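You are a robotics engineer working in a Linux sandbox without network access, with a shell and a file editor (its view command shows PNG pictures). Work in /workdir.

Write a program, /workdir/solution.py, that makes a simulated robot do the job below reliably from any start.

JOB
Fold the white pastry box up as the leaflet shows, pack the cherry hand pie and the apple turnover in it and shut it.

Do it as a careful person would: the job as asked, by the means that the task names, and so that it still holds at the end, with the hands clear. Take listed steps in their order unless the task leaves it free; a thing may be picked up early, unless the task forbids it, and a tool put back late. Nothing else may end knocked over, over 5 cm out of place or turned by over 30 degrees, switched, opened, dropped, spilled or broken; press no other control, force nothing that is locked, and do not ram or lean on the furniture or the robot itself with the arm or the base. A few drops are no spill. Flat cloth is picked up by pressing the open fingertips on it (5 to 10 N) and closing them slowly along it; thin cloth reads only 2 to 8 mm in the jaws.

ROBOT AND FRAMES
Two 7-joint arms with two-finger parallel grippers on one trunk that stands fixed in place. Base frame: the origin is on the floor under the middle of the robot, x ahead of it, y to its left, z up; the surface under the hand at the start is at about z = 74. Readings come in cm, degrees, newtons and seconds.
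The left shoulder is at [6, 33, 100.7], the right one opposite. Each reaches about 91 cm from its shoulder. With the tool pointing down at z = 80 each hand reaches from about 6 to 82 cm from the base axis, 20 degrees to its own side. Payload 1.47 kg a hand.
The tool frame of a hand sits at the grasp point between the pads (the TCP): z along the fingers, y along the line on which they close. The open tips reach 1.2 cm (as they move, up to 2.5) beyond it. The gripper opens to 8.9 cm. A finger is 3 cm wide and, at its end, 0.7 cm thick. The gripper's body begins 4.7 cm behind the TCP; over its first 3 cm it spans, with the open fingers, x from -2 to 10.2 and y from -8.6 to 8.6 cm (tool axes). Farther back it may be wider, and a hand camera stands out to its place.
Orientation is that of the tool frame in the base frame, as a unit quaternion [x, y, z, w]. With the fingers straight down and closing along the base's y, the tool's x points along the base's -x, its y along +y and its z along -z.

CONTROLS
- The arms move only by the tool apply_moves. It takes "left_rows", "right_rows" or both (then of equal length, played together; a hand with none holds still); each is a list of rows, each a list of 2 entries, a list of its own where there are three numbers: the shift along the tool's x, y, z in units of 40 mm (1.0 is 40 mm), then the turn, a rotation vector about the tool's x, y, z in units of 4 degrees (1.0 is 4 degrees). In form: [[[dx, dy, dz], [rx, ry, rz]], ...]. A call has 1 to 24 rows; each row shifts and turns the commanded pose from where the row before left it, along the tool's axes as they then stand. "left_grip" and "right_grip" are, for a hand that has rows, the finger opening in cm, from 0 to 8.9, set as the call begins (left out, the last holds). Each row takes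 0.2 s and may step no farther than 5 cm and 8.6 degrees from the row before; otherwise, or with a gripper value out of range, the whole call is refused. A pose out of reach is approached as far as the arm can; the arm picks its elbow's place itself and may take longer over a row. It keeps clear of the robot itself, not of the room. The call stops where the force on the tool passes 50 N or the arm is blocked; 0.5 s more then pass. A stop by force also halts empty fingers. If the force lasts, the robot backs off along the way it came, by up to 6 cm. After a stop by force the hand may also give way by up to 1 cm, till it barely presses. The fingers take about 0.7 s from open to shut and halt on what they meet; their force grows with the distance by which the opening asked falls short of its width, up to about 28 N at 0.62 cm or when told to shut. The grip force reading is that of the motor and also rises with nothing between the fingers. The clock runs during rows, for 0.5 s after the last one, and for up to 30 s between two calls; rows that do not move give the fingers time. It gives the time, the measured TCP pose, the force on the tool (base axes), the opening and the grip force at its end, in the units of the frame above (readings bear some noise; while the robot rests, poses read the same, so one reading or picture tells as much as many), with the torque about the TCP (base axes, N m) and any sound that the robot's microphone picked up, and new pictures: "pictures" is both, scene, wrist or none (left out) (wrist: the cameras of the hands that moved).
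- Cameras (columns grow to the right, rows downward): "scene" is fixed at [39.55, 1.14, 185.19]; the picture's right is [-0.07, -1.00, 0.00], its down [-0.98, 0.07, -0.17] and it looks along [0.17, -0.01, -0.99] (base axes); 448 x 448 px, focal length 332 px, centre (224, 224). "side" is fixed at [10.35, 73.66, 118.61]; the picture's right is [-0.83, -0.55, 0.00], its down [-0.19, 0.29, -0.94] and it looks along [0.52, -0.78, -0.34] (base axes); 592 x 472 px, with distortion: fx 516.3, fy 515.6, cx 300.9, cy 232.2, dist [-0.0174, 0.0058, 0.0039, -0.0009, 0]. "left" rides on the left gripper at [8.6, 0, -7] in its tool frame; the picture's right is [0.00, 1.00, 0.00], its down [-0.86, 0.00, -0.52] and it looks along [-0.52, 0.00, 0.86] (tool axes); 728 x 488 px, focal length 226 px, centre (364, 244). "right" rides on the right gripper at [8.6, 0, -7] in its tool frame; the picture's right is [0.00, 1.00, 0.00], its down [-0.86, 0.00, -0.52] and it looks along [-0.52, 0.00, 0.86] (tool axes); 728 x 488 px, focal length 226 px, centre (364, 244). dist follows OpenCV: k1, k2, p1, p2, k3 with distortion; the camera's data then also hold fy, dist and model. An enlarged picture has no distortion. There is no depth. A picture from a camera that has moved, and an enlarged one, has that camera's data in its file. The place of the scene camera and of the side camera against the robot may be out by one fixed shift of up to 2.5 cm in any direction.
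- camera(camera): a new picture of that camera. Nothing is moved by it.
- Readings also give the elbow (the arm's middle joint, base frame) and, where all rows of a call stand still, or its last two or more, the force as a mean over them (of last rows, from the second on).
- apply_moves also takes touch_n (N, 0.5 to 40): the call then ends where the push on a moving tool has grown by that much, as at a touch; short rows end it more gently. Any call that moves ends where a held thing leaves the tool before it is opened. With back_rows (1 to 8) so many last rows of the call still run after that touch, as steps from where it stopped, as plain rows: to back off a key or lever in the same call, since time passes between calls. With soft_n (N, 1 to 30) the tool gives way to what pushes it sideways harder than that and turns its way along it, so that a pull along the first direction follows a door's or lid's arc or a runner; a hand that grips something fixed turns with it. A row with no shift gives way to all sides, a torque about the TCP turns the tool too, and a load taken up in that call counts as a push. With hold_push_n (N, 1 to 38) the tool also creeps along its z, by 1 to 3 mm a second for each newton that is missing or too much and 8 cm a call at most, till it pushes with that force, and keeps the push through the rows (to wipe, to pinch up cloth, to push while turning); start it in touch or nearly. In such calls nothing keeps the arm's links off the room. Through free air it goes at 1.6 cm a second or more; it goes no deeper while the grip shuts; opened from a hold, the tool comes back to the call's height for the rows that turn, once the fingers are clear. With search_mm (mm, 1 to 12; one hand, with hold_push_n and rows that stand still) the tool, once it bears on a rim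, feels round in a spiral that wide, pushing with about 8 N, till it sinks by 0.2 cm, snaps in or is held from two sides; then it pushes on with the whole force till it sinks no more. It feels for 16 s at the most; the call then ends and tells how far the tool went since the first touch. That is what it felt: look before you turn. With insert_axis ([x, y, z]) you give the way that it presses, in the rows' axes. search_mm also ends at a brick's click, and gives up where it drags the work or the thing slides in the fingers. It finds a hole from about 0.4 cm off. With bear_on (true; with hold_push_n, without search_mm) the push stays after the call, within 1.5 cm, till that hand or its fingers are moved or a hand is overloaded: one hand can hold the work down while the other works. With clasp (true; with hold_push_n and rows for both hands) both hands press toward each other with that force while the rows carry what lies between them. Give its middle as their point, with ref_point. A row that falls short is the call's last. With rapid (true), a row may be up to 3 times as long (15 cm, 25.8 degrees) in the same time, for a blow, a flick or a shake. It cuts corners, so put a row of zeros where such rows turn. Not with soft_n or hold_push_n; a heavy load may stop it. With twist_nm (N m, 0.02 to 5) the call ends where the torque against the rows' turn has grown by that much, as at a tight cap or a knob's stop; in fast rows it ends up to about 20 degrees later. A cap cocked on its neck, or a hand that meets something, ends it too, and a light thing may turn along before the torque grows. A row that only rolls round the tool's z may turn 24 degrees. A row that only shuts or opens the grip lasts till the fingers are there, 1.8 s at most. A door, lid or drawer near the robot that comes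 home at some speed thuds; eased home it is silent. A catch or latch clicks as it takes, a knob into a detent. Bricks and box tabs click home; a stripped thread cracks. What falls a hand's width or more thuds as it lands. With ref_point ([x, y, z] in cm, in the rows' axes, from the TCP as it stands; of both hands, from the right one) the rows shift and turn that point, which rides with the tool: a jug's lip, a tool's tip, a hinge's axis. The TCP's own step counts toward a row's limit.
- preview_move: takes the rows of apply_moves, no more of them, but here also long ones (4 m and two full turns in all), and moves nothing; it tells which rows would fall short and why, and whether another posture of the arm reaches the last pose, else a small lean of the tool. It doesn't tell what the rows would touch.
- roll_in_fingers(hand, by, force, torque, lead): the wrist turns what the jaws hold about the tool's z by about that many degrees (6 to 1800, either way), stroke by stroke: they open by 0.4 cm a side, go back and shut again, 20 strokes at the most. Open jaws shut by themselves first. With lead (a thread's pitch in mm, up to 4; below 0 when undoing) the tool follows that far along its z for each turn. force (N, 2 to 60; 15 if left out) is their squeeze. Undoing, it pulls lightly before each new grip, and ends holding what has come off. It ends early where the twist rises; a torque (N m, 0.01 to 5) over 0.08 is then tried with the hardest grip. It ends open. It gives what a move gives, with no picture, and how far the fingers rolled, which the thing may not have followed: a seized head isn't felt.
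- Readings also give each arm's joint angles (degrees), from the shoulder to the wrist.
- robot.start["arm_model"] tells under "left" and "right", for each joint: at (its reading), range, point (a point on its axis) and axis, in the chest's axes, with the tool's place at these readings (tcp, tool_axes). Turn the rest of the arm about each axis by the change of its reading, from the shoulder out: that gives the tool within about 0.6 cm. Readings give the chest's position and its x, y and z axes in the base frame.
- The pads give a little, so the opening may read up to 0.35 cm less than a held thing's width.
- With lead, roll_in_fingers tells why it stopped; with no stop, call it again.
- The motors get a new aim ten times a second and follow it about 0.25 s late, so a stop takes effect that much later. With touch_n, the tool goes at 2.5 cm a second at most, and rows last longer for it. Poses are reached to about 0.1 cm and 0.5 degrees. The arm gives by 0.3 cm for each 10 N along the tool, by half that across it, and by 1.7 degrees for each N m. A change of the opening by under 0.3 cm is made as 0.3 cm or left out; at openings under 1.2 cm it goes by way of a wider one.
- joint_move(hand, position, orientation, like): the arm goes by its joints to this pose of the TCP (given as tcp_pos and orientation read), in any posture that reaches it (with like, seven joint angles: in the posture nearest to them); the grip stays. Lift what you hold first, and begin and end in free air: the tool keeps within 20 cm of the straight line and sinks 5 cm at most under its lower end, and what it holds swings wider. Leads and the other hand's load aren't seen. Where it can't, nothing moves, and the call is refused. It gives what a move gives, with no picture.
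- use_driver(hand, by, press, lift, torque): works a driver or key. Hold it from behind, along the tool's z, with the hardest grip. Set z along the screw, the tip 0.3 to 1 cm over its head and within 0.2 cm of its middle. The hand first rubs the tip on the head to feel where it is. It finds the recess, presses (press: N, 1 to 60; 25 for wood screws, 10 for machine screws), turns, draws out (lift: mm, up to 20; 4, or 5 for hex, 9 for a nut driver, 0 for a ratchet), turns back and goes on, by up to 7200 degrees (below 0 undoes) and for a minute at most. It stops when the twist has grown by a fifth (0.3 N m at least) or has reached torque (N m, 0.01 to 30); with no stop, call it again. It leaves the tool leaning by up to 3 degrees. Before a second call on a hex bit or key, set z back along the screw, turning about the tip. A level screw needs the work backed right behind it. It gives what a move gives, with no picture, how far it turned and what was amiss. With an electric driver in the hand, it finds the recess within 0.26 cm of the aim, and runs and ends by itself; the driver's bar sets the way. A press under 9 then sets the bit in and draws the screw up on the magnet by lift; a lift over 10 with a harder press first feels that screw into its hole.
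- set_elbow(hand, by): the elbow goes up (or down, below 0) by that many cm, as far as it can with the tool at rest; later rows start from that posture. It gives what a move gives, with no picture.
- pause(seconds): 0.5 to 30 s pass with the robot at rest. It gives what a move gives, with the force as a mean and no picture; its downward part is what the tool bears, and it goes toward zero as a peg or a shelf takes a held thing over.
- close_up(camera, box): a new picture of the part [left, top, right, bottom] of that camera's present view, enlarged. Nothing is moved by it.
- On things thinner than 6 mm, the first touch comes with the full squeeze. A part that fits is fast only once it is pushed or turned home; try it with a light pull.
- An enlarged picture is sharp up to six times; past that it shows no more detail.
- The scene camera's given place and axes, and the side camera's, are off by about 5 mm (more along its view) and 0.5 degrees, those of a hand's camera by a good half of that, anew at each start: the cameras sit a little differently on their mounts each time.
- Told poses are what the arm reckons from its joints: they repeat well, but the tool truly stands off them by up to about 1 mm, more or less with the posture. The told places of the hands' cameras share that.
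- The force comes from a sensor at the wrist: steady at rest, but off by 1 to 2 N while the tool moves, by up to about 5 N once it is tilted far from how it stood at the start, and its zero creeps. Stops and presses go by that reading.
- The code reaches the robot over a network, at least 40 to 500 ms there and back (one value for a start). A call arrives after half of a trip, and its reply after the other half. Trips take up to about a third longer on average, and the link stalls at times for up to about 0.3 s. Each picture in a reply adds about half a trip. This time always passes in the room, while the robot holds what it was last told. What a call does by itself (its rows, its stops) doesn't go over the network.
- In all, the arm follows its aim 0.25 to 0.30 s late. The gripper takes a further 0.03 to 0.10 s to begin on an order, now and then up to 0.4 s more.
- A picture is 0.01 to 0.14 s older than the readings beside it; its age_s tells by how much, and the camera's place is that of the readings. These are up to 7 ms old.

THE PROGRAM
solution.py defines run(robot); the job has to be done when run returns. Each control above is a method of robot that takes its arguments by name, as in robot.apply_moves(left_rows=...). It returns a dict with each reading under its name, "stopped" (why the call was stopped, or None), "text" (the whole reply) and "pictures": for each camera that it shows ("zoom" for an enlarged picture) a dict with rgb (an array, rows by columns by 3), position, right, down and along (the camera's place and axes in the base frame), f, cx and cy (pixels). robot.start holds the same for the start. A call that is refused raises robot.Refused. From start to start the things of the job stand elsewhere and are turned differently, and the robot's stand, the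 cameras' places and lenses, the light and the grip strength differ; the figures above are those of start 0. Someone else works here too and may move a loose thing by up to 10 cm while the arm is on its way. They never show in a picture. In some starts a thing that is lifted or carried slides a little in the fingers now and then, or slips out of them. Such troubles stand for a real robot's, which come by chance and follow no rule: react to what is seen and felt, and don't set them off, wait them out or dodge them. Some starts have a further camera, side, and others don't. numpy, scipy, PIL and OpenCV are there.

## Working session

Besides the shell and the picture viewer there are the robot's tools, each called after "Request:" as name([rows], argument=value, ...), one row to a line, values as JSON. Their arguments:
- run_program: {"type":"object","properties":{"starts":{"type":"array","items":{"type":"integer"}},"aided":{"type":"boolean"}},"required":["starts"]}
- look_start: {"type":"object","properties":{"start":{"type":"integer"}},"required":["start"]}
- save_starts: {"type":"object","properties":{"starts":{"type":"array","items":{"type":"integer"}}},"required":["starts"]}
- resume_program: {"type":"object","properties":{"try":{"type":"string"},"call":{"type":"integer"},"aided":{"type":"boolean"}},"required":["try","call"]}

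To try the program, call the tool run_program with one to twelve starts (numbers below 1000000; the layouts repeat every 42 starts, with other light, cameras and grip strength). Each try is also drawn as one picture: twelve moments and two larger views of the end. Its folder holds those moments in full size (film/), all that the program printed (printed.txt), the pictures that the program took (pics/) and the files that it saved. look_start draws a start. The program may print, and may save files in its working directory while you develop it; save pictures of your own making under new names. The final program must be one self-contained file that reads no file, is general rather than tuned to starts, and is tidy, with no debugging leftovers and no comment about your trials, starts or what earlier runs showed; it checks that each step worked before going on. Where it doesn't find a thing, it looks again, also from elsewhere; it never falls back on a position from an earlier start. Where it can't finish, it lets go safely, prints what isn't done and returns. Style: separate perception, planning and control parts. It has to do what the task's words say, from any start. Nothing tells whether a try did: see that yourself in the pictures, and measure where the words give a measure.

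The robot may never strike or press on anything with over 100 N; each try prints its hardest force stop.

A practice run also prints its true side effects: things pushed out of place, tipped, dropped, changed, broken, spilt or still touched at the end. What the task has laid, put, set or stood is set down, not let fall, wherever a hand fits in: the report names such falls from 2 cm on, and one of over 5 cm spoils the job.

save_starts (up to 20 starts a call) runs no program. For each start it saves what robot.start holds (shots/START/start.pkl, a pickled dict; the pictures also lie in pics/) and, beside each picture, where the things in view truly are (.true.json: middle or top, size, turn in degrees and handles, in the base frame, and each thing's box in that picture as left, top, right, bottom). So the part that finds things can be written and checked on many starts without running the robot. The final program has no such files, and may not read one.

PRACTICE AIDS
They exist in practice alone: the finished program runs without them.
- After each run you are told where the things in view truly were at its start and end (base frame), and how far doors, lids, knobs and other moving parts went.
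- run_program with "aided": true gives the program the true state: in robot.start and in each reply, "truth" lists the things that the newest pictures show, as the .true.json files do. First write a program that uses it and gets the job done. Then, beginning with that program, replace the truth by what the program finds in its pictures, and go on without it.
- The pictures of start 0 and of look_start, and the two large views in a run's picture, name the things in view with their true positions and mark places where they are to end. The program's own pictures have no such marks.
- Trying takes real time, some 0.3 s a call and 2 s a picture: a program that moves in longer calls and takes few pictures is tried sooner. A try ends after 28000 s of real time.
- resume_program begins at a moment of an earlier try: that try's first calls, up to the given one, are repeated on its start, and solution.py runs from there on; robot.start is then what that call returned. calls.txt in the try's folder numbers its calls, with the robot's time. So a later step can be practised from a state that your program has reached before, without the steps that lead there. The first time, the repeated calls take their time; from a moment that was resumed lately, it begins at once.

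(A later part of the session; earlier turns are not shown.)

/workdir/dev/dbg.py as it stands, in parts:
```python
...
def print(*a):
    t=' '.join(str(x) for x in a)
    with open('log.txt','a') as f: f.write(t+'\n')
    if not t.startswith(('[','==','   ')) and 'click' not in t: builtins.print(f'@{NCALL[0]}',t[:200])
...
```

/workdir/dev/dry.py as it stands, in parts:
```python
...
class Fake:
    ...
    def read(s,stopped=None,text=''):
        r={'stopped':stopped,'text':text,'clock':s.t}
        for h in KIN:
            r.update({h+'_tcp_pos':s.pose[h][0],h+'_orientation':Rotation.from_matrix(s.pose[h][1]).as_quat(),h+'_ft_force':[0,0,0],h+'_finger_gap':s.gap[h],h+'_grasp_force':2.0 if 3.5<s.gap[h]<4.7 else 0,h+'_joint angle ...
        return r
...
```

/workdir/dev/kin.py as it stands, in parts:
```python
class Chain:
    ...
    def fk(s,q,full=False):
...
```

```bash
cd /workdir; cut -c1-700 runs/083_start421/log.txt
```

```text
== 5 locking the inner wall @183
   184 F tip [-13.1  -3.9   7. ] f [ 0.7 -0.5 -0.2] gap 0.00/22.6 n=7 q [ 52   0 -22 141   0  39  31] 
   185 F tip [-13.2  -4.    2.9] f [ 0.4 -0.4  0.3] gap 0.00/22.7 n=7 q [ 51   7 -21 142   5  31  27] 
   186 F tip [-10.4  -4.    3. ] f [-0.7 -0.7  0.2] gap 0.00/21.5 n=13 q [ 54  11 -25 137   9  34  21] 
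   187 F tip [-12.2  -4.    3. ] f [ 0.5 -0.1  0.4] gap 0.00/22.8 n=2 q [ 56   8 -26 140   6  32  25] 
   188 F tip [13.2 -4.   7.1] f [0.5 0.  0.1] gap 0.00/22.7 n=9 q [ 35  45 -24  78  19  61   8] 
   189 F tip [13.2 -4.   3.1] f [0.7 0.  0.2] gap 0.00/22.7 n=7 q [ 34  48 -23  79  20  58   8] 
   190 F tip [10.7 -4.   3.1] f [ 6.  -0.2  0.4] gap 0.00/22.3 n=13 q [ 37  43 -23  89  20  52   7] 
   191 F tip [11.9 -4.   2.7] f [ 0.5 -0.2  0.5] gap 0.00/22.4 n=2 q [ 35  46 -22  83  20  56   7] 
   192 F tip [ -1.5 -20.9  22.7] f [0.5 0.  0.1] gap 0.00/22.7 n=9 q [ 38  -1 -34 114  -1  67   5] 
[193] 508s r (54.5,-9.4,89) NS=92 FS=91 NFE=88 FFE=87 NBE=78 FBE=84 FW=37 IW=44 | q 0.97 err +0.26 -0.07 +0.3  cpu 0.7
   194 F tip [  5.  -19.1   7.7] f [-0.1 -0.8  0.4] gap 4.40/0.1 n=6 q [ 22  28 -32 109  49  62 -36] 
   195 F tip [  5.  -19.    6.2] f [ 0.4 -0.7  0.7] gap 4.40/0.1 n=3 q [ 21  29 -31 109  50  61 -37] 
   196 F tip [ 4.9 -7.3  4.3] f [-0.9 -1.3  2.3] gap 4.40/0.2 n=24 q [ 34  30 -28 109  49  51 -24] 
   197 F tip [ 5.  -7.2  2.2] f [-0.8 -0.6  1.8] gap 4.40/0.2 n=5 q [ 46  35 -34 107  34  46  -7] 
   198 F tip [ 5.  -7.7  1.9] f [0.9 1.5 0.3] gap 3.24/0.7 n=4 q [ 49  37 -36 106  30  46  -2] 
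   199 F tip [ 5.  -8.   1.7] f [1.6 2.1 0.4] gap 2.20/0.9 n=4 q [ 48  37 -36 106  30  46  -3] stopped in row 4 (right hand): the held thing left the tool;
   200 F tip [ 5.  -8.2  1.7] f [1.  3.  1.3] gap 2.20/1.3 n=3 q [ 48  37 -36 106  30  46  -3] 
   201 F tip [ 5.  -8.6  1.4] f [2.8 4.  0.2] gap 1.40/2.2 n=3 q [ 48  37 -36 107  30  46  -3] 
   202 F tip [ 4.9 -8.7  1.3] f [ 2.3  2.5 -0.6] gap 0.80/1.4 n=3 q [ 48  37 -36 107  30  46  -3] stopped in row 3 (right hand): the held thing left the tool;
   203 F tip [ 4.9 -8.8  1.3] f [ 0.8  2.8 -1.6] gap 0.80/1.1 n=3 q [ 48  37 -36 107  30  46  -3] 
   204 R tip [-6.7  2.3 13.6] f [ 0.4 -0.6  0.1] gap 0.00/23.0 n=24 q [ 20  12  23 126   3  20 -14] 
  !! 204 left hand out of reach, : row 23 (row 23: the arm would meet the other arm; short by 0.4 cm and 8.0 degrees)
   205 R tip [-6.7  2.3 13.5] f [ 0.4 -0.8  0.1] gap 0.00/22.8 n=3 q [ 20  12  23 126   3  20 -14] 
  !! 205 left hand out of reach, : row 1 (row 1: the arm would meet the other arm; short by 0.4 cm and 8.0 degrees)
[205] MISS left goal [45.5 -6.9 92.2] z [0.33, -0.34, -0.88] x [-0.13, -0.94, 0.31] at [47.2 -6.2 89.8] elbow [15.2, 27.52, 128.52]
   TEXT clock: 539.7 | left_tcp_pos: [47.21, -6.15, 89.77] | left_orientation: [0.875, -0.435, 0.189, 0.101] | left_ft_force: [0.4, -0.8, 0.1] | left_torque: [0.1, 0.09, 0.01] | left_finger_gap: 0.0 | left_grasp_force: 22.8 | left_joint angles: [19.7, 11.5, 23.3, 125.7, 2.7, 19.6, -13.5] | left_elbow: [15.2, 27.52, 128.52] | left hand out of reach, approached as far as the arm can: row 1 (row 1: the arm would meet the other arm; short by 0.4 cm and 8.0 degrees) | right_tcp_pos: [59.35, -18.29, 77.93] | right_orientation: [1.0, -0.007, 0.001, 0.002] | right_ft_force: [0.7, -0.2, -0.1] | right_torque: [0.01, 0.11, 0.0] | right_finger_gap: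 0.68 | right_grasp_force: 2.7 | right_joint angles: [48
Trying again, as the left hand did not get where it was sent.
   206 R tip [-6.7  2.3 13.6] f [ 0.3 -0.5  0.2] gap 3.00/0.1 n=3 q [ 20  12  23 126   2  19 -13] 
   207 R tip [-6.7  2.3 29.6] f [ 0.5 -0.4 -0.2] gap 3.00/0.0 n=8 q [ 18   0  24 111   8  45 -15] 
   208 F tip [ 5.  -8.9  1.5] f [0.8 0.1 0.4] gap 3.00/0.2 n=3 q [ 48  37 -36 107  29  46  -3] 
   209 F tip [ 5.  -8.9 17.5] f [ 0.5 -0.2 -0.4] gap 3.00/0.1 n=8 q [ 53  23 -44  99  17  66   4] 
   210 R tip [-1.6 20.  22.6] f [ 0.6 -0.4  0. ] gap 0.00/22.8 n=8 q [ 12  10  15 101  -3  70  27] F tip [ -1.6 -21.   22.6] f [ 0.6 -0.2 -0.4] gap 0.60/28.1 n=8 q [ 54  -3 -50 115  -2  66   6] 
[211] set_elbow right [ 54  -3 -50 115  -2  66   6] -> [ 54  -2 -50 115  -2  66   6] dt 1.2 
  !! 211 right hand out of reach, : row 1
[213] 553s lr  | NONE cpu 10.8
   214 R tip [-8.5 36.3 35.9] f [-0.1 -0.8 -0.1] gap 0.00/22.4 n=9 q [  7 -42   4 141  -4  47  12] F tip [ -7.8 -17.8  36. ] f [ 0.5 -1.2 -0.6] gap 0.60/27.5 n=9 q [ 45 -46 -23 138 -35  56  36] 
[217] search  | NONE cpu 7.7
   218 F tip [ -7.9 -17.8  36. ] f [ 0.9 -1.1 -0.1] gap 3.00/0.1 n=3 q [ 45 -46 -23 138 -35  56  36] 
  !! 218 heard: thud
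   219 F tip [ -7.8 -17.7  36. ] f [ 0.7 -0.9  0. ] gap 3.00/0.0 n=1 q [ 45 -46 -23 138 -35  56  36] 
   220 R tip [-8.5 36.3 35.9] f [ 0.3 -0.6  0. ] gap 3.00/0.0 n=3 q [  6 -42   4 141  -4  47  12] 
   221 R tip [-8.5 36.3 35.9] f [ 0.4 -0.4 -0.1] gap 3.00/0.1 n=1 q [  6 -42   4 141  -4  47  12] 
STOPPED the box is not to be seen
```

View /workdir/runs/083_start421/film.png

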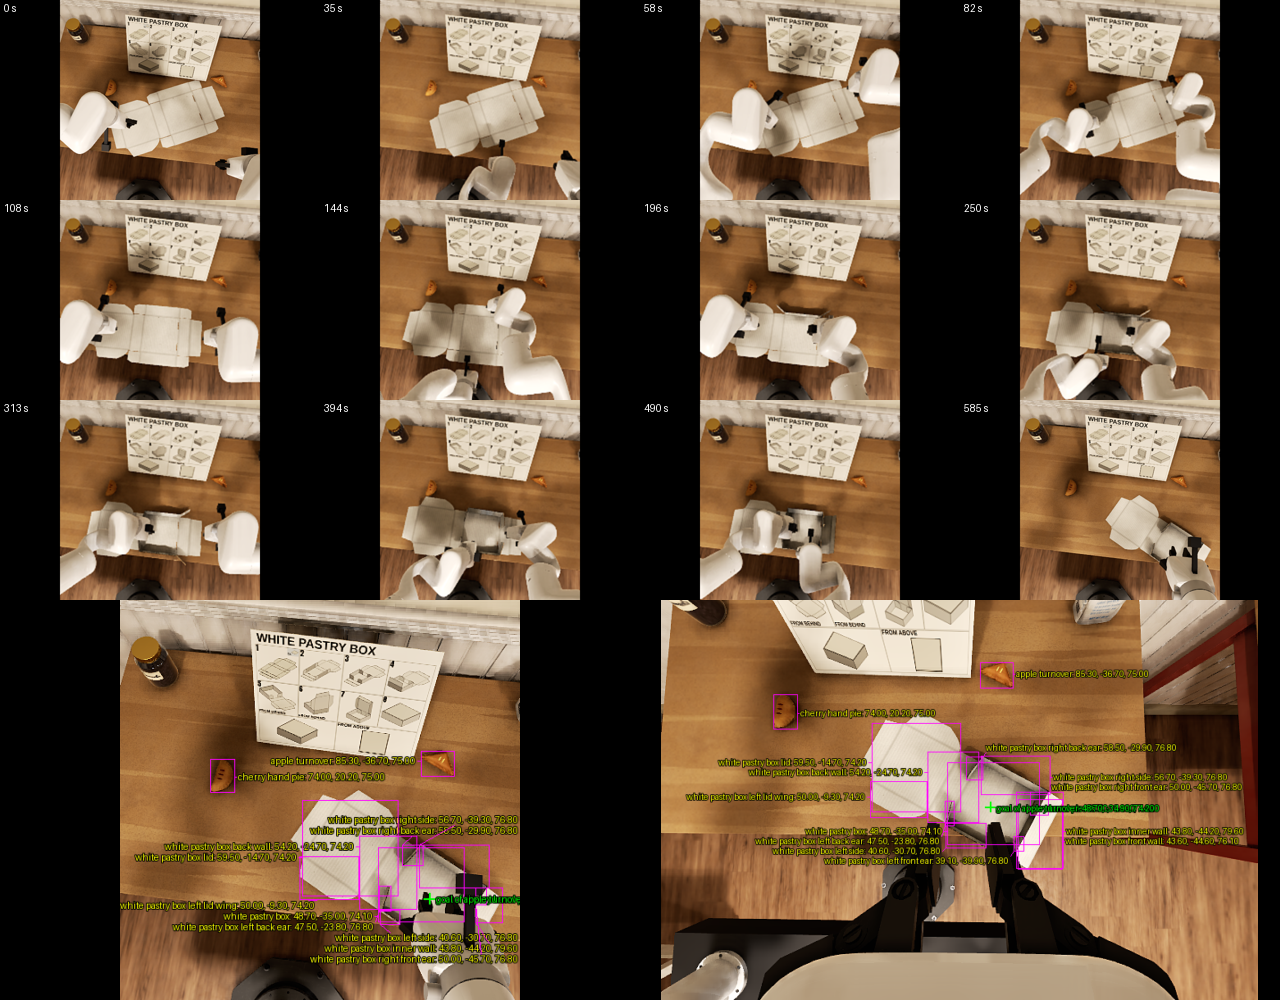

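```bash
cd /workdir; diff dev/solution_078.py dev/solution_082.py; grep -h "would meet" runs/*/log.txt | sed 's/!! [0-9]*//' | cut -c1-150 | sort | uniq -c | sort -rn | head -30; grep -l "would meet" runs/*/log.txt
```

```text
918,919c918,923
<         """Learn how the hands' cameras sit from views of the flat blank.  Gives the blank if all views agree."""
<         mounts = {camera: np.zeros(6) for camera in self.mounts}
---
>         """Learn how the hands' cameras sit from views of the flat blank.  Gives the blank if all views agree.
> 
>         All views together fix the blank's heading.  Each camera is then fitted by itself,
>         as the two arms reckon their places a little differently.
>         """
>         mounts, flat = {camera: np.zeros(6) for camera in self.mounts}, [0.01] * len(CREASES)
921d924
<         doubt = np.array([2.0, 2.0, 4.0, *[0.01] * len(CREASES)])
923,925c926,934
<         blank = refine(blank, state_of(blank), doubt, views, (12.0, 9.0, 6.0, 4.0, 3.0, 3.0, 2.0, 2.0), mounts)
<         if min(judge(blank, [view])[1] for view in views) < 0.65:
<             return None
---
>         blank = refine(blank, state_of(blank), np.array([2.0, 2.0, 4.0, *flat]), views,
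>                        (12.0, 9.0, 6.0, 4.0, 3.0, 3.0, 2.0, 2.0), mounts)
>         for camera in self.mounts:
>             own, mount = [view for view in views if view.camera == camera], {camera: mounts[camera]}
>             seen = refine(blank, state_of(blank), np.array([0.15, 0.15, 0.02, *flat]), own,
>                           (6.0, 6.0, 4.0, 3.0, 3.0, 2.0, 2.0), mount)
>             if min(judge(seen, [view])[1] for view in own) < 0.6:
>                 return None
>             mounts.update(mount)
1644c1653
<             self.press(self.front, pose_at(self.box.at(0.0, -13.0), aim(leaning(-self.box.v, 15.0), self.box.u)), 15.0)
---
>             self.press(self.front, pose_at(self.box.at(0.0, -13.0), aim(leaning(-self.box.v, 22.0), self.box.u)), 15.0)
1706c1715,1718
<             """Roll the inner wall over the ears with one hand and press its tabs home with the other."""
---
>             """Roll the inner wall over the ears with one hand and press its tabs home with the other.
> 
>             Tabs that are home do not click twice, so clicks count on for as long as the wall stays up.
>             """
1711c1723,1725
<             box, arm, self.body.clicks = self.box, self.front, 0
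---
>             box, arm = self.box, self.front
>             if self.angle("front wall") < 60.0:
>                 self.body.clicks = 0
1729c1743
<             aside = shifted(pusher, box.along(-3.0, 10.0, 5.0))
---
>             aside = shifted(pusher, box.along(-3.0, 10.0, 9.0))
      2    left hand out of reach, : row 1 (row 1: the arm would meet the other arm; short by 2.0 cm and 0.0 degrees)
      1 STOPPED the fingers would meet the table
      1    right hand out of reach, : row 14 (row 14: the arm would meet the other arm; short by 0.6 cm and 6.0 degrees)
      1    right hand out of reach, : row 1 (row 1: the arm would meet the other arm; short by 0.7 cm and 6.0 degrees)
      1    left hand out of reach, : row 6 (row 6: the arm would meet the other arm; short by 2.1 cm and 2.0 degrees)
      1    left hand out of reach, : row 5 (row 5: the arm would meet the other arm; short by 3.4 cm and 3.0 degrees)
      1    left hand out of reach, : row 4 (row 4: the arm would meet the other arm; short by 0.6 cm and 0.0 degrees)
      1    left hand out of reach, : row 23 (row 23: the arm would meet the other arm; short by 0.4 cm and 8.0 degrees)
      1    left hand out of reach, : row 17 (row 17: the arm would meet the other arm; short by 0.8 cm and 0.0 degrees)
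      1    left hand out of reach, : row 12 (row 12: the arm would meet the other arm; short by 0.4 cm and 2.0 degrees)
      1    left hand out of reach, : row 1 (row 1: the arm would meet the other arm; short by 1.9 cm and 0.0 degrees)
      1    left hand out of reach, : row 1 (row 1: the arm would meet the other arm; short by 1.7 cm and 0.0 degrees)
      1    left hand out of reach, : row 1 (row 1: the arm would meet the other arm; short by 0.8 cm and 0.0 degrees)
      1    left hand out of reach, : row 1 (row 1: the arm would meet the other arm; short by 0.5 cm and 1.0 degrees)
      1    left hand out of reach, : row 1 (row 1: the arm would meet the other arm; short by 0.5 cm and 0.0 degrees)
      1    left hand out of reach, : row 1 (row 1: the arm would meet the other arm; short by 0.4 cm and 8.0 degrees)
      1    TEXT clock: 539.7 | left_tcp_pos: [47.21, -6.15, 89.77] | left_orientation: [0.875, -0.435, 0.189, 0.101] | left_ft_force: [0.4, -0.8, 0.1] | left_
      1    TEXT clock: 317.2 | left_tcp_pos: [44.16, -10.28, 85.03] | left_orientation: [0.731, 0.665, 0.152, -0.037] | left_ft_force: [-0.4, 0.0, -0.4] | lef
      1    TEXT clock: 315.0 | left_tcp_pos: [44.21, -10.08, 84.85] | left_orientation: [0.73, 0.665, 0.155, -0.039] | left_ft_force: [0.6, 3.0, -2.7] | left_
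runs/042_start10/log.txt
runs/049_start1/log.txt
runs/049_start10/log.txt
runs/061_start9/log.txt
runs/080_start41/log.txt
runs/083_start421/log.txt
```

```bash
cd /workdir; python3 - <<'EOF'
import pickle,numpy as np
s=pickle.load(open('shots/1/start.pkl','rb'))
np.set_printoptions(precision=2,suppress=True)
for h in ('left','right'):
    m=s['arm_model'][h]
    for k,v in m.items(): print(h,k,np.array(v).tolist())
print(s['chest position'])
EOF
for f in runs/080_start*/log.txt runs/081_start40/log.txt; do echo $f; grep "== 1" $f | head -1; grep -n "== 5" -A90 $f | grep -B3 -A3 "n=24" | grep "R tip" | head -4 | cut -c1-160;  done
```

```text
left at [6.85, 10.04, -42.28, 100.95, 7.1, 71.71, 142.77]
left range [[-175.0, 175.0], [-116.0, 118.0], [-175.0, 175.0], [-3.0, 181.0], [-175.0, 175.0], [-95.0, 178.0], [-175.0, 175.0]]
left point [[6.0, 33.0, 0.0], [6.0, 33.0, 0.0], [11.07, 32.39, 28.85], [15.29, 35.44, 28.17], [43.69, 55.81, 24.73], [43.69, 55.81, 24.73], [49.74, 60.41, 15.04]]
left axis [[0.0, 0.0, -1.0], [0.1192, 0.9929, 0.0], [-0.1731, 0.0208, -0.9847], [-0.5695, 0.8136, 0.1173], [-0.7561, -0.5744, 0.3136], [-0.605, 0.7963, -0.0001], [-0.0002, -0.0001, 1.0]]
left slides [False, False, False, False, False, False, False]
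left tcp [49.74, 60.41, 0.06]
left tool_axes [[-1.0, 0.0001, -0.0002], [0.0001, 1.0, 0.0001], [0.0002, 0.0001, -1.0]]
right at [71.45, -37.97, -60.06, 126.46, -33.18, 77.19, -154.17]
right range [[-175.0, 175.0], [-116.0, 118.0], [-175.0, 175.0], [-3.0, 181.0], [-175.0, 175.0], [-95.0, 178.0], [-175.0, 175.0]]
right point [[6.0, -33.0, 0.0], [6.0, -33.0, 0.0], [0.27, -50.09, 23.1], [5.24, -49.58, 24.71], [38.44, -38.21, 23.45], [38.44, -38.21, 23.45], [45.28, -34.91, 13.75]]
right axis [[0.0, 0.0, 1.0], [-0.9481, 0.3181, 0.0], [-0.1957, -0.5833, 0.7884], [-0.2558, 0.8064, 0.5331], [0.8777, 0.4249, -0.2215], [-0.4358, 0.9, -0.0007], [0.0005, -0.0005, -1.0]]
right slides [False, False, False, False, False, False, False]
right tcp [45.29, -34.91, -1.23]
right tool_axes [[-1.0, -0.0002, -0.0005], [-0.0002, 1.0, -0.0005], [0.0005, -0.0005, -1.0]]
[0.0, -0.01, 100.68]
runs/080_start31/log.txt
== 1 laying the blank at the table's edge @21 edge 36.5 table 74.00
223-   213 R tip [-6.5  2.3 10.6] f [-0.5  0.1 -0.3] gap 0.00/22.2 n=24 q [ 24   6  21 138  11  12 -12] 
224-   214 R tip [-8.6  1.7 10.7] f [-0.4  0.  -0.2] gap 0.00/22.2 n=7 q [ 25   4  22 143 -11   7 -36] 
225-   215 R tip [-5.2 -8.4  7. ] f [-0.6  0.3 -0.4] gap 0.00/22.5 n=6 q [ 41  24   9 121 -34   9 -13] 
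226-   216 R tip [-5.2 -8.4  5.9] f [-0.5  0.7  0.7] gap 0.00/22.4 n=12 q [ 42  25   7 120 -35   8 -12] stopped in row 11 (left hand): the force on the tool cha
runs/080_start34/log.txt
== 1 laying the blank at the table's edge @21 edge 36.5 table 74.00
199-   209 R tip [-7.5  2.  10.7] f [ 1.1  0.4 -0.2] gap 0.00/19.1 n=24 q [ 21   3  26 143   7   9 -32] 
200-   210 R tip [-8.6  1.8 10.7] f [ 0.4  0.2 -0.4] gap 0.00/18.7 n=3 q [ 21   2  26 145  -4   6 -45] 
201-   211 R tip [-5.1 -8.5  7.1] f [ 0.  -0.1  0.3] gap 0.00/18.5 n=6 q [ 40  22  10 123 -34   8 -15] 
202-   212 R tip [-5.1 -8.5  5.8] f [0.6 0.6 1.1] gap 0.00/19.0 n=12 q [ 42  24   8 123 -36   6 -13] stopped in row 12 (right hand): the force on the tool chang
runs/080_start37/log.txt
== 1 laying the blank at the table's edge @21 edge 31.5 table 74.00
193-   203 R tip [-6.6  2.4 10.8] f [0.2 0.2 0.3] gap 0.00/22.6 n=24 q [ 26  -4  22 149  21  11 -17] 
194-   204 R tip [-8.6  1.8 10.9] f [ 0.4  0.1 -0.1] gap 0.00/22.5 n=7 q [ 27  -6  24 154   0   5 -42] 
195-   205 R tip [-5.2 -8.5  6.9] f [ 0.1 -0.4 -0.1] gap 0.00/22.8 n=6 q [ 32  18  17 129 -53   8   5] 
196-   206 R tip [-5.2 -8.4  5.9] f [0.2 0.6 1.2] gap 0.00/22.9 n=12 q [ 35  20  14 129 -56   7   8] stopped in row 10 (left hand): the force on the tool change
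runs/080_start40/log.txt
== 1 laying the blank at the table's edge @21 edge 36.5 table 74.00
212-   209 R tip [-6.5  2.2 10.7] f [ 0.2 -0.5 -0.2] gap 0.00/17.5 n=24 q [ 24   5  21 139   9  12 -10] 
213-   210 R tip [-8.6  1.7 10.9] f [ 0.5 -0.6  0.6] gap 0.00/17.0 n=7 q [ 24   3  22 143 -11   7 -36] 
214-   211 R tip [-5.2 -8.5  6.9] f [0.  0.  0.1] gap 0.00/16.9 n=6 q [ 40  24   8 121 -34   9 -12] 
215-   212 R tip [-5.2 -8.5  5.9] f [ 0.2 -0.3  1.2] gap 0.00/17.0 n=12 q [ 42  25   7 121 -36   7 -11] stopped in row 10 (left hand): the force on the tool cha
runs/080_start41/log.txt
== 1 laying the blank at the table's edge @23 edge 41.4 table 74.00
229-   213 R tip [-7.6  1.9 10.5] f [ 0.2 -1.7  0. ] gap 0.00/22.9 n=24 q [ 30  13  14 130   0  12 -27] 
230-   214 R tip [-8.6  1.6 10.5] f [ 0.3 -2.   0.2] gap 0.00/22.2 n=3 q [ 30  12  14 133 -11   9 -40] 
231-   215 R tip [-5.1 -8.4  7.1] f [ 0.1 -2.1  0.3] gap 0.00/22.8 n=6 q [ 43  30   6 110 -20  12 -27] 
232-   216 R tip [-5.1 -8.4  5.7] f [ 0.3 -1.4  1.3] gap 0.00/23.2 n=12 q [ 44  32   5 110 -21  10 -26] stopped in row 12 (left hand): the force on the tool cha
runs/081_start40/log.txt
== 10 packing the apple turnover @417
```

```bash
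cd /workdir; for f in runs/07[6-9]_start*/printed.txt runs/08[0-2]_start*/printed.txt; do n=$(grep -vc "folded, packed" $f); if [ $n -gt 0 ]; then echo "$f: $(grep -v 'folded, packed' $f | cut -c1-140 | tr '\n' '|')"; fi; done; grep -n "MISS" -B3 -A2 runs/080_start*/log.txt | cut -c1-330; grep -n "aside = shifted" runs/080_start41/solution.py
```

```text
runs/076_start28/printed.txt: 4.15>4.29/4.2 >4.29/4.1 lift >4.29/3.9 >4.29/4.1|4.15>4.29/3.6! >4.21/2.4 lift >4.21/1.9 >4.21/2.6|4.15>4.21/2.1 >4.21/1.7 lift >4.21/2.5 >4.21/2.5|4.15>4.29/3.2! >4.25/2.2 lift >4.25/2.6 >4.25/2.1|4.15>4.21/2.1 >4.21/3.0 lift >4.21/1.9 >4.21/2.6|4.15>4.41/4.1! >4.29/1.8! lift >4.1/0.0 >4.1/0.1|4.15>4.21/1.8 >4.21/2.7 lift >4.21/2.4 >4.21/2.3|4.15>4.1/2.7 >4.1/2.8 lift >4.1/3.7 >4.1/3.3|
runs/077_start28/printed.txt: @338 DONE|0.0 4.6>4.68/2.2 >4.72/2.6 lift>4.68/1.5 >4.68/2.1|0.0 4.6>4.68/2.0 >4.68/2.4 lift>4.68/2.0 >4.68/2.6|0.0 4.6>4.68/2.4 >4.68/2.3 lift>4.68/2.3 >4.68/1.9|0.0 4.6>4.68/2.9 >4.68/2.7 lift>4.68/2.0 >4.68/2.5|0.0 4.6>4.8/3.6! >4.64/2.3 lift>4.64/3.1 >4.52/0.1|0.0 4.6>4.49/3.2 >4.52/4.3 lift>4.49/3.4 >4.49/3.4|0.0 5.2>5.15/0.6 4.9>4.91/1.0 4.6>4.72/3.8! >4.68/2.4 lift>4.68/2.2 >4.68/2.3|0.0 5.2>5.15/0.1 4.9>4.91/0.8 4.6>4.56/3.1 >4.56/3.6 lift>4.56/3.0 >4.56/3.0|0.0 5.2>5.19/0.1 4.9>4.84/2.1 4.6>4.64/2.2 >4.64/3.1 lift>4.64/3.1 >4.64/2.5|0.0 5.2>5.19/0.2 4.9>4.84/1.9 4.6>4.76/4.6! >4.68/2.2 lift>4.68/2.3 >4.68/1.5|0.0 5.2>5.15/0.2 4.9>4.91/1.2 4.6>4.68/3.0 >4.68/2.4 lift>4.68/2.3 >4.68/2.1|0.0 5.2>5.15/0.3 4.9>4.88/1.4 4.6>4.64/3.7 >4.64/3.8 lift>4.6/2.7 >4.6/2.2|0.0 4.7>4.76/2.3 >4.76/1.8 lift>4.76/1.7 >4.76/1.1|0.0 4.7>4.76/1.6! >4.76/1.1 lift>4.76/1.8 >4.76/1.3|0.0 4.7>4.8/1.4! >4.76/1.8 lift>4.76/1.5 >4.76/1.5|0.0 4.7>4.76/2.4 >4.76/2.1 lift>4.76/2.0 >4.76/1.3|0.0 4.7>4.6/3.2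 >4.6/3.5 lift>4.6/2.9 >4.6/2.7|
runs/078_start31/printed.txt: Trying again, as the left hand did not get where it was sent.|Trying again, as the left hand did not get where it was sent.|
runs/078_start34/printed.txt: The apple turnover was not carried all the way, as it slipped out of the fingers.|
runs/078_start37/printed.txt: The views of the blank do not agree; the cameras are taken as told.|Trying again, as the left hand did not get where it was sent.|Trying again, as the left hand did not get where it was sent.|Stopped, as the tabs do not click home. Not done: locking the inner wall; raising the back wall; folding the lid's wings and flap; standing |
runs/078_start40/printed.txt: The apple turnover was not carried all the way, as it slipped out of the fingers.|The apple turnover was not carried all the way, as it slipped out of the fingers.|
runs/078_start41/printed.txt: Trying again, as the left hand did not get where it was sent.|
runs/080_start31/printed.txt: @27   !! 27 left hand out of reach, : row 1|@28   !! 28 right hand out of reach, : row 1|@36   !! 36 left hand out of reach, : row 1|@44   !! 44 left hand out of reach, : row 1|@52   !! 52 left hand out of reach, : row 1|@61   !! 61 left hand out of reach, : row 1|@62   !! 62 right hand out of reach, : row 1|@70   !! 70 right hand out of reach, : row 1|@78   !! 78 right hand out of reach, : row 1|@81   !! 81 left hand out of reach, : row 1|@87   !! 87 left hand out of reach, : row 1|@95   !! 95 left hand out of reach, : row 1|@102   !! 102 left hand out of reach, : row 1|@110   !! 110 left hand out of reach, : row 1|@118   !! 118 left hand out of reach, : row 1|@121   !! 121 right hand out of reach, : row 1|@141   !! 141 right hand out of reach, : row 1|@144   !! 144 left hand out of reach, : row 1|@150   !!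 150 left hand out of reach, : row 1|@176   !! 176 right hand out of reach, : row 1|@301   !! 301 left hand out of reach, : row 1|@330   !! 330 left hand out of reach, : row 1|@443 DONE|
runs/080_start34/printed.txt: @332   !! 332 right hand out of reach, : row 1|@437 DONE|
runs/080_start37/printed.txt: @175   !! 175 right hand out of reach, : row 1|@222   !! 222 right hand out of reach, : row 1|@248   !! 248 right hand out of reach, : row 1|@259   !! 259 right hand out of reach, : row 1|@314   !! 314 right hand out of reach, : row 1|@426 DONE|
runs/080_start40/printed.txt: @27   !! 27 left hand out of reach, : row 1|@36   !! 36 left hand out of reach, : row 1|@44   !! 44 left hand out of reach, : row 1|@52   !! 52 left hand out of reach, : row 1|@60   !! 60 left hand out of reach, : row 1|@69   !! 69 left hand out of reach, : row 1|@86   !! 86 left hand out of reach, : row 1|@92   !! 92 left hand out of reach, : row 1|@100   !! 100 left hand out of reach, : row 1|@108   !! 108 left hand out of reach, : row 1|@116   !! 116 left hand out of reach, : row 1|@140   !! 140 left hand out of reach, : row 1|@146   !! 146 left hand out of reach, : row 1|@181   !! 181 right hand out of reach, : row 1|@340   !! 340 left hand out of reach, : row 1|@420   !! 420 right hand out of reach, : row 1|@451   !! 451 right hand out of reach, : row 1|@454 DONE|
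runs/080_start41/printed.txt: @29   !! 29 left hand out of reach, : row 1|@37   !! 37 left hand out of reach, : row 1|@45   !! 45 left hand out of reach, : row 1|@53   !! 53 left hand out of reach, : row 1|@62   !! 62 left hand out of reach, : row 1|@77   !! 77 right hand out of reach, : row 1|@80   !! 80 left hand out of reach, : row 1|@86   !! 86 left hand out of reach, : row 1|@94   !! 94 left hand out of reach, : row 1|@101   !! 101 left hand out of reach, : row 1|@109   !! 109 left hand out of reach, : row 1|@117   !! 117 left hand out of reach, : row 1|@139   !! 139 right hand out of reach, : row 1|@142   !! 142 left hand out of reach, : row 1|@148   !! 148 left hand out of reach, : row 1|@153   !! 153 left hand out of reach, : row 12 (row 12: the arm would meet the other arm; short by 0.4 cm and 2.0 degrees)|@154   !! 154 left hand out of reach, : row 1 (row 1: the arm would meet the other arm; short by 0.5 cm and 1.0 degrees)|@154 Trying again, as the left hand did not get where it was sent.|@156   !! 156 left hand out of reach, : row 1 (row 1: the arm would meet the other arm; short by 2.0 cm and 0.0 degrees)|@183   !! 183 right hand out of reach, : row 1|@191   !! 191 right hand out of reach, : row 1|@202   !! 202 right hand out of reach, : row 1|@231   !! 231 right hand out of reach, : row 1|@330   !! 330 left hand out of reach, : row 1|@338   !! 338 left hand out of reach, : row 1|@349   !! 349 left hand out of reach, : row 1|@365   !! 365 left hand out of reach, : row 1|@445 DONE|
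runs/081_start40/printed.txt: @641 STOPPED end|
runs/082_start421/printed.txt: Trying again, as the left hand did not get where it was sent.|Stopped, as the box is not to be seen. Not done: locking the inner wall; raising the back wall; folding the lid's wings and flap; standing t|
runs/082_start423/printed.txt: Trying again, as the left hand did not get where it was sent.|
runs/082_start425/printed.txt: The apple turnover was not carried all the way, as it slipped out of the fingers.|
runs/082_start428/printed.txt: The cherry hand pie was not carried all the way, as it slipped out of the fingers.|
runs/080_start41/log.txt-160-  !! 153 left hand out of reach, : row 12 (row 12: the arm would meet the other arm; short by 0.4 cm and 2.0 degrees)
runs/080_start41/log.txt-161-   154 R tip [-9.5 -1.6  8.5] f [ 0.6  3.  -2.7] gap 0.22/24.4 n=9 q [ 53  32   2  92 -21  64 150] 
runs/080_start41/log.txt-162-  !! 154 left hand out of reach, : row 1 (row 1: the arm would meet the other arm; short by 0.5 cm and 1.0 degrees)
runs/080_start41/log.txt:163:[154] MISS left goal [44.2 -5.9 80.5] z [0.18, -0.23, -0.96] x [0.07, 0.97, -0.22] at [ 44.2 -10.1  84.8] elbow [18.0, 16.9, 122.61]
runs/080_start41/log.txt-164-   TEXT clock: 315.0 | left_tcp_pos: [44.21, -10.08, 84.85] | left_orientation: [0.73, 0.665, 0.155, -0.039] | left_ft_force: [0.6, 3.0, -2.7] | left_torque: [0.38, -0.03, -0.04] | left_finger_gap: 0.22 | left_grasp_force: 24.4 | left_joint angles: [52.6, 32.4, 2.4, 92.4, -20.6, 63.7, 150.0] | left_e
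runs/080_start41/log.txt-165-Trying again, as the left hand did not get where it was sent.
runs/080_start41/log.txt-166-   155 R tip [-9.5 -1.8  8.7] f [-0.3  0.  -0.3] gap 2.99/0.0 n=3 q [ 52  32   3  92 -20  64 150] 
runs/080_start41/log.txt-167-   156 R tip [-9.5 -1.8  8.7] f [-0.4  0.  -0.4] gap 2.99/0.1 n=8 q [ 52  32   3  92 -20  64 150] 
runs/080_start41/log.txt-168-  !! 156 left hand out of reach, : row 1 (row 1: the arm would meet the other arm; short by 2.0 cm and 0.0 degrees)
runs/080_start41/log.txt:169:[156] MISS left goal [ 44.2 -10.1 100.8] z [0.17, 0.26, -0.95] x [0.07, 0.96, 0.28] at [ 44.2 -10.3  85. ] elbow [18.0, 16.99, 122.7]
runs/080_start41/log.txt-170-   TEXT clock: 317.2 | left_tcp_pos: [44.16, -10.28, 85.03] | left_orientation: [0.731, 0.665, 0.152, -0.037] | left_ft_force: [-0.4, 0.0, -0.4] | left_torque: [0.01, -0.07, -0.02] | left_finger_gap: 2.99 | left_grasp_force: 0.1 | left_joint angles: [52.5, 32.2, 2.6, 92.3, -20.3, 63.5, 149.7] | left_
runs/080_start41/log.txt-171-[157] joint_move left [ 52  32   3  92 -20  64 150] -> [47 20  1 85  0 76 49] dt 2.9 
1738:            aside = shifted(pusher, box.along(-3.0, 10.0, 5.0))
```

```bash
cd /workdir; sed -n 168,212p runs/080_start41/log.txt | cut -c1-210; sed -n 263,300p runs/080_start41/log.txt | cut -c1-210
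```

```text
  !! 156 left hand out of reach, : row 1 (row 1: the arm would meet the other arm; short by 2.0 cm and 0.0 degrees)
[156] MISS left goal [ 44.2 -10.1 100.8] z [0.17, 0.26, -0.95] x [0.07, 0.96, 0.28] at [ 44.2 -10.3  85. ] elbow [18.0, 16.99, 122.7]
   TEXT clock: 317.2 | left_tcp_pos: [44.16, -10.28, 85.03] | left_orientation: [0.731, 0.665, 0.152, -0.037] | left_ft_force: [-0.4, 0.0, -0.4] | left_torque: [0.01, -0.07, -0.02] | left_finger_gap: 2.99 | lef
[157] joint_move left [ 52  32   3  92 -20  64 150] -> [47 20  1 85  0 76 49] dt 2.9 
   158 F tip [  0.  -12.4  -0.2] f [1.5 2.1 7.7] gap 3.17/1.3 n=3 q [ 34  26 -24 123  44  38 -25] 
   159 F tip [ -0.1 -12.8  15.6] f [ 0.5  0.2 -0.3] gap 2.99/0.0 n=9 q [ 38   7 -31 119  22  55  -6] 
   160 R tip [-1.7 19.9 22.6] f [-0.1 -1.1 -0.4] gap 0.00/22.7 n=6 q [ 31   6  -7 106   1  68  24] F tip [ -1.6 -21.1  22.6] f [ 0.1  0.1 -0.2] gap 0.00/22.7 n=6 q [ 38  -1 -33 114   0  67   5] 
[162] 330s lr (54.0,-7.8,91) FW=14 WT=-13 LID=-4 | q 0.99 err -0.11 -0.06 -0.3 BAD FW=14/6 WT=-13/1 cpu 6.1
   163 R tip [0.1 4.1 7.1] f [ 0.7 -1.3  0.6] gap 0.00/22.4 n=17 q [ 36  27  -4 107  34  38  98] 
   164 R tip [0. 4. 1.] f [ 0.7 -1.3 -0.3] gap 0.00/22.7 n=11 q [ 37  34  -4 107  40  32  92] 
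   165 R tip [0.4 3.4 0.6] f [-4.3  4.5 18.5] gap 0.00/21.8 n=4 q [ 37  36  -4 106  40  32  92] 
   166 R tip [0.4 3.4 0.6] f [-0.3  1.5 19.8] gap 0.00/22.3 n=3 q [ 37  35  -3 106  40  31  91] 
   167 F tip [ -1.7 -20.9  22.5] f [ 0.3 -0.  -0.2] gap 0.00/23.0 n=1 q [ 38  -1 -32 114   0  67   5] 
[168] 347s r (54.2,-8.1,91)  | q 0.98 err -0.22 +0.01 -0.1 BAD FW=13/6 WT=-14/1 cpu 0.1
   169 F tip [  0.  -22.9   7.2] f [ 0.8  0.1 -0.6] gap 0.00/22.8 n=13 q [ 30  20 -39 120  40  55  56] 
   170 F tip [  0.1 -22.6   0.7] f [ 0.7  0.1 -1. ] gap 0.00/23.2 n=11 q [ 26  28 -33 120  49  49  48] 
   171 F tip [  0.1 -10.5   8.8] f [ 0.8 -0.8 -0.3] gap 0.00/21.5 n=20 q [ 42  17 -35 120  40  50  70] 
   172 F tip [ -0.  -19.5  10.8] f [ 0.9 -0.  -0.8] gap 0.00/22.7 n=5 q [ 35  15 -39 120  36  56  63] 
   173 F tip [ -1.5 -21.   22.6] f [ 0.5  0.3 -0.3] gap 0.00/22.6 n=13 q [ 38   0 -33 113   0  67   4] 
[174] 364s r (54.2,-8.1,91) FW=48 | q 0.96 err -0.19 +0.05 -0.1 BAD FW=48/40 WT=-14/1 cpu 0.3
== 5 locking the inner wall @174
   175 F tip [  0.1 -19.5   9.8] f [ 0.2  0.6 -1.2] gap 4.54/0.0 n=9 q [ 14  30 -35 112  64  84 -54] 
   176 F tip [ -0.  -15.2   6.6] f [ 0.8  0.5 -1.1] gap 4.54/0.1 n=4 q [ 18  32 -33 115  70  80 -56] 
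   177 F tip [  0.  -15.2   6.5] f [-0.3  2.7 -1.1] gap 0.22/24.3 n=1 q [ 18  32 -33 115  70  80 -56] 
   178 F tip [  0.1 -13.2   5.9] f [-3.3 -0.9  2.6] gap 0.22/24.0 n=24 q [ 70  35 -53 113   9  52  14] 
   179 F tip [  0.1 -13.7   7.1] f [-0.6 -3.4  3.2] gap 0.22/23.8 n=6 q [ 55  21 -46 120  27  47  -9] 
   180 F tip [  0.1 -13.6   7. ] f [ 0.7  0.5 -0.8] gap 4.00/0.0 n=1 q [ 55  22 -46 120  28  47  -9] 
   181 F tip [ -0.1 -13.7  11.2] f [ 0.9  0.2 -0.9] gap 4.00/0.1 n=3 q [ 57  16 -48 120  22  51  -5] 
   182 R tip [-1.9 20.2 21. ] f [ 0.1 -0.8 -0.3] gap 0.00/23.0 n=19 q [ 31   7  -7 107   1  67  24] F tip [ -1.5 -21.   22.6] f [ 0.2  0.4 -0.8] gap 0.00/23.0 n=19 q [ 58   0 -53 113   0  67   4] 
[183] set_elbow right [ 58   0 -53 113   0  67   4] -> [ 58   0 -53 113   0  67   4] dt 0.9 
  !! 183 right hand out of reach, : row 1
[185] 386s lr (54.1,-8.3,91) FW=43 IW=49 | q 0.98 err -0.06 -0.03 +0.0 BAD WT=-12/1 IW=49/36 cpu 1.2
   186 R tip [-0.   4.   7.4] f [ 0.8 -1.5  0.2] gap 0.00/22.9 n=17 q [ 39  28  -7 106  36  39  97] 
   187 R tip [-0.1  4.   0.9] f [ 0.5 -1.4  0. ] gap 0.00/23.0 n=11 q [ 37  35  -4 107  40  32  92] 
   188 R tip [0.2 3.6 0.7] f [-3.9  5.1 18.9] gap 0.00/22.2 n=4 q [ 37  36  -4 106  40  32  92] 
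   189 R tip [0.2 3.6 0.7] f [-1.   1.8 19. ] gap 0.00/21.6 n=3 q [ 37  36  -4 106  40  31  92] 
   190 F tip [ -1.6 -21.   22.5] f [ 0.5  0.1 -0.8] gap 0.00/22.8 n=1 q [ 58  -1 -53 114   0  67   4] 
[191] set_elbow right [ 58  -1 -53 114   0  67   4] -> [ 58  -1 -53 114  -1  67   4] dt 0.9 
  !! 191 right hand out of reach, : row 1
[192] 399s r (54.3,-8.5,91)  | q 0.97 err -0.18 +0.05 +0.3 BAD WT=-11/1 IW=50/36 cpu 0.1
   193 F tip [-13.2  -4.1   7. ] f [ 0.2  0.1 -0.6] gap 0.00/22.7 n=7 q [ 69   0 -40 141   0  39  28] 
   194 F tip [-13.2  -3.9   3. ] f [ 0.5  0.1 -0.4] gap 0.00/22.9 n=7 q [ 68   8 -37 142   9  32  22] 
   195 F tip [-10.5  -4.1   3. ] f [-0.6 -0.4 -0.4] gap 0.00/21.8 n=13 q [ 65  12 -36 137  13  34  17] 
   196 F tip [-12.2  -3.9   3. ] f [ 0.4  0.3 -0.4] gap 0.00/22.6 n=2 q [ 66  10 -36 140  11  32  20] 
   197 F tip [13.2 -4.1  6.9] f [0.7 0.6 0. ] gap 0.00/22.7 n=9 q [ 41  49 -34  75  28  65   3] 
[245] 509s l (54.5,-9.0,92) NBE=96 | q 0.96 err -0.11 -0.18 -0.3  cpu 0.4
   246 R tip [ 7.9 12.7  7.1] f [ 0.2 -0.4 -0.4] gap 0.00/23.2 n=7 q [23 40  6 82 -4 59 31] 
   247 R tip [ 8.1 12.6  3.2] f [ 0.2 -0.7 -0.2] gap 0.00/23.0 n=7 q [23 44  5 83 -4 55 31] 
   248 R tip [6.5 5.6 3.1] f [-0.1 -0.4 -0.4] gap 0.00/22.1 n=24 q [29 49  6 74 -4 58 37] 
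   249 R tip [ 5.9 10.6  3.2] f [ 0.1 -0.6 -0.3] gap 0.00/22.8 n=9 q [26 42  6 86 -4 53 33] 
   250 R tip [-1.5 19.9 22.5] f [ 0.1 -0.5 -0.2] gap 0.00/22.5 n=7 q [ 20   8   5 103   0  69  28] 
[251] 526s l (54.5,-9.0,92) FBE=94 | q 0.96 err -0.10 -0.17 -0.3  cpu 0.4
   252 R tip [-7.1 36.3 36.1] f [-0.1 -0.9  0. ] gap 0.00/22.9 n=23 q [ 15 -42  -3 141 -12  48  18] F tip [ -8.7 -17.6  34.9] f [ 0.3  1.  -0.3] gap 0.00/22.7 n=23 q [ 63 -52 -33 138 -49  65  46] 
[255] pastries c [79.8 38.8] -56 err 0.5 -6 a [ 71. -40.] 10 err 0.5 -2
[256] joint_move left [ 15 -42  -3 141 -12  48  18] -> [-5 30  0 64  0 70  0] dt 5.0 
   257 R tip [22.8 46.8 12.9] f [ 0.1 -0.9 -0.4] gap 2.99/0.1 n=4 q [-4 37  0 83  0 44  0] 
[258] pastries c [79.9 39. ] -47 err 0.3 +2
   259 R tip [32.4 47.5  4.4] f [ 0.1 -0.8  1.7] gap 2.99/0.0 n=3 q [-5 56  0 72  0 19 -1] 
   260 R tip [32.3 47.4  1.2] f [ 0.1 -0.9  0.2] gap 2.99/0.1 n=5 q [-4 60  0 72  0 17  0] 
   261 R tip [21.6 46.9  1.6] f [ 0.1 -0.9  0.4] gap 2.99/0.1 n=11 q [ -4  41   0 106   0   1   0] 
   262 R tip [23.1 47.   2. ] f [-0.1 -0.8  0. ] gap 2.99/0.1 n=1 q [ -4  43   0 102   0   3   0] 
   263 R tip [23.1 47.   5.9] f [-0.  -1.   0.5] gap 2.99/0.1 n=1 q [ -4  38   0 103   0   7   0] 
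   264 R tip [16.7 46.7 13.6] f [ 0.1 -0.5 -0.5] gap 2.99/0.0 n=5 q [-4 33  0 84  0 59  0] 
[265] pastries c [71.4 38.8] -68 err 0.4 -3
   266 R tip [-1.6 20.1 22.7] f [ 0.4 -0.5 -0.3] gap 0.00/22.7 n=10 q [ 16   7  10 104  -1  68  28] F tip [ -1.6 -21.   22.5] f [ 0.3  0.9 -0.1] gap 0.00/22.9 n=10 q [101 -25 -86 111 -27  73  22] 
[267] joint_move right [101 -25 -86 111 -27  73  22] -> [ 12   0  -9 113   0  67   2] dt 2.7 
[269] 556s lr (54.3,-9.0,91)  | q 0.98 err -0.15 -0.16 +0.5  cpu 0.1
   270 R tip [-6.5 47.2 36. ] f [-0.1 -1.1  0.6] gap 0.00/22.7 n=11 q [  4 -42 -10 140  -5  48  -4] 
   271 F tip [-0.1 -8.7  7. ] f [ 0.4  0.4 -0.2] gap 4.00/0.0 n=5 q [ 20  17  -2 118   1  45  15] 
   272 F tip [-0.  -8.8  2.7] f [ 0.4  0.7 -0.5] gap 4.00/0.2 n=8 q [ 19  22  -2 119   1  38  15] 
   273 F tip [ 0.  -8.8  2.7] f [ 0.5  0.3 -0.5] gap 0.65/28.1 n=1 q [ 19  22  -2 119   1  38  15] 
   274 F tip [ -3.4 -13.2   2.6] f [-0.4  0.8  1.8] gap 0.65/27.9 n=4 q [ 16  16  -3 130   2  35  12] 
   275 F tip [ -3.4 -13.2   2.5] f [0.4 0.5 0. ] gap 2.95/0.1 n=1 q [ 16  16  -3 130   2  35  12] 
   276 F tip [ -3.4 -13.1   8.5] f [ 0.4  0.5 -0.2] gap 2.95/0.1 n=2 q [ 17   8  -3 128   1  44  13] 
   277 R tip [-1.7 20.  22.6] f [ 0.4 -0.5 -0.3] gap 0.00/23.2 n=11 q [ 16   7  16 105  -2  68  33] F tip [ -1.7 -20.9  22.6] f [ 0.7  0.8 -0.6] gap 0.00/22.8 n=11 q [  9  -8 -10 121  -2  66  -1] 
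[279] 573s lr (51.2,-13.7,90)  | q 0.97 err -0.13 -0.16 +0.1  cpu 0.1
   280 F tip [-0.1 -4.1  7.2] f [ 0.6  0.4 -0.8] gap 0.00/22.4 n=17 q [ 13  11  -2 129  34  41  74] 
   281 F tip [ 0.  -4.   1.1] f [ 0.5  0.5 -0.8] gap 0.00/22.7 n=11 q [ 12  19   0 129  41  34  67] 
   282 F tip [ 0.2 -3.7  0.7] f [-5.3 -4.9 19.6] gap 0.00/21.7 n=4 q [ 12  20   0 129  41  33  67] 
   283 F tip [ 0.2 -3.7  0.7] f [-1.8 -1.4 20.8] gap 0.00/22.0 n=3 q [ 12  20   0 130  42  32  65] 
   284 R tip [-1.6 19.9 22.5] f [ 0.2 -0.4 -0.3] gap 0.00/23.1 n=1 q [ 16   8  16 104  -2  68  34] 
[285] 584s l (51.4,-13.5,90)  | q 0.98 err -0.12 -0.17 +0.2  cpu 0.1
   286 R tip [-13.3  32.4   7.7] f [ 0.8 -1.7  0.5] gap 0.00/22.5 n=12 q [  27  -17  -17  164   69   30 -122] 
```

```bash
cd /workdir; for f in runs/042_start10 runs/049_start1 runs/049_start10 runs/061_start9; do echo "--- $f"; grep -E "^==|would meet" $f/log.txt | grep -B1 "would meet" | cut -c1-170; done
cat > dev/clr.py <<'EOF'
import pickle,sys
exec(open('/workdir/dev/off2.py').read())
Rot=Rotation
exec(open('/workdir/dev/kin.py').read())
s=pickle.load(open('/workdir/shots/1/start.pkl','rb')); chest=np.array(s['chest position'])
CH={h:Chain(s['arm_model'][h],chest) for h in('left','right')}
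def parts(h,q):
    p,R,pts,axs=CH[h].fk(np.array(q,float),True)
    return dict(upper=np.linspace(pts[1],pts[3],12),fore=np.linspace(pts[3],pts[4],16),wrist=np.linspace(pts[4],p-15*R[:,2],6),hand=np.linspace(p-15*R[:,2],p-5*R[:,2],5),cam=np.array([p+R@[8.6,0,-8]]))
def gaps(ql,qr):
    L,Rr=parts('left',ql),parts('right',qr)
    g={(a,b):cdist(L[a],Rr[b]).min() for a in L for b in Rr}
    return ' '.join(f"{a}/{b} {d:.1f}" for (a,b),d in sorted(g.items(),key=lambda t:t[1])[:5])
if __name__=='__main__':
    print('421 stop ',gaps([19.7,11.5,23.3,125.7,2.7,19.6,-13.5],[48,37,-36,107,30,46,-3]))
    r=[55,41,-44,106,37,49,-8]
    for q in ([30,13,14,130,0,12,-27],[30,12,14,133,-11,9,-40],[43,30,6,110,-20,12,-27],[31,11,13,132,-14,10,-36]): print('41 ok    ',gaps(q,r))
    print('41 tip stop',gaps([52.6,32.4,2.4,92.4,-20.6,63.7,150],[34,26,-24,123,44,38,-25]))
EOF
python3 dev/clr.py
```

```text
--- runs/042_start10
== 5 locking the inner wall @165
  !! 169 right hand out of reach, : row 14 (row 14: the arm would meet the other arm; short by 0.6 cm and 6.0 degrees)
  !! 170 right hand out of reach, : row 1 (row 1: the arm would meet the other arm; short by 0.7 cm and 6.0 degrees)
--- runs/049_start1
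== 2 folding the sides up @43
  !! 52 left hand out of reach, : row 17 (row 17: the arm would meet the other arm; short by 0.8 cm and 0.0 degrees)
  !! 53 left hand out of reach, : row 1 (row 1: the arm would meet the other arm; short by 0.8 cm and 0.0 degrees)
  !! 55 left hand out of reach, : row 1 (row 1: the arm would meet the other arm; short by 2.0 cm and 0.0 degrees)
  !! 68 left hand out of reach, : row 6 (row 6: the arm would meet the other arm; short by 2.1 cm and 2.0 degrees)
  !! 70 left hand out of reach, : row 4 (row 4: the arm would meet the other arm; short by 0.6 cm and 0.0 degrees)
  !! 83 left hand out of reach, : row 5 (row 5: the arm would meet the other arm; short by 3.4 cm and 3.0 degrees)
  !! 85 left hand out of reach, : row 1 (row 1: the arm would meet the other arm; short by 1.7 cm and 0.0 degrees)
--- runs/049_start10
== 2 folding the sides up @56
  !! 66 left hand out of reach, : row 1 (row 1: the arm would meet the other arm; short by 0.5 cm and 0.0 degrees)
  !! 68 left hand out of reach, : row 1 (row 1: the arm would meet the other arm; short by 1.9 cm and 0.0 degrees)
--- runs/061_start9
== 10 packing the apple turnover @397
STOPPED the fingers would meet the table
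421 stop  cam/fore 8.3 cam/wrist 8.3 cam/hand 14.8 hand/wrist 16.3 hand/fore 16.4
41 ok     cam/fore 9.0 cam/wrist 9.3 cam/hand 15.4 hand/fore 16.9 wrist/fore 16.9
41 ok     cam/fore 12.0 cam/wrist 13.2 wrist/fore 17.6 hand/fore 17.6 hand/wrist 18.5
41 ok     wrist/fore 9.9 hand/fore 9.9 wrist/wrist 11.0 hand/wrist 11.0 cam/wrist 12.1
41 ok     cam/fore 10.7 cam/wrist 12.2 hand/fore 16.6 wrist/fore 16.7 hand/wrist 17.5
41 tip stop wrist/fore 11.3 hand/fore 11.3 wrist/wrist 11.6 hand/wrist 11.6 fore/fore 14.7
```

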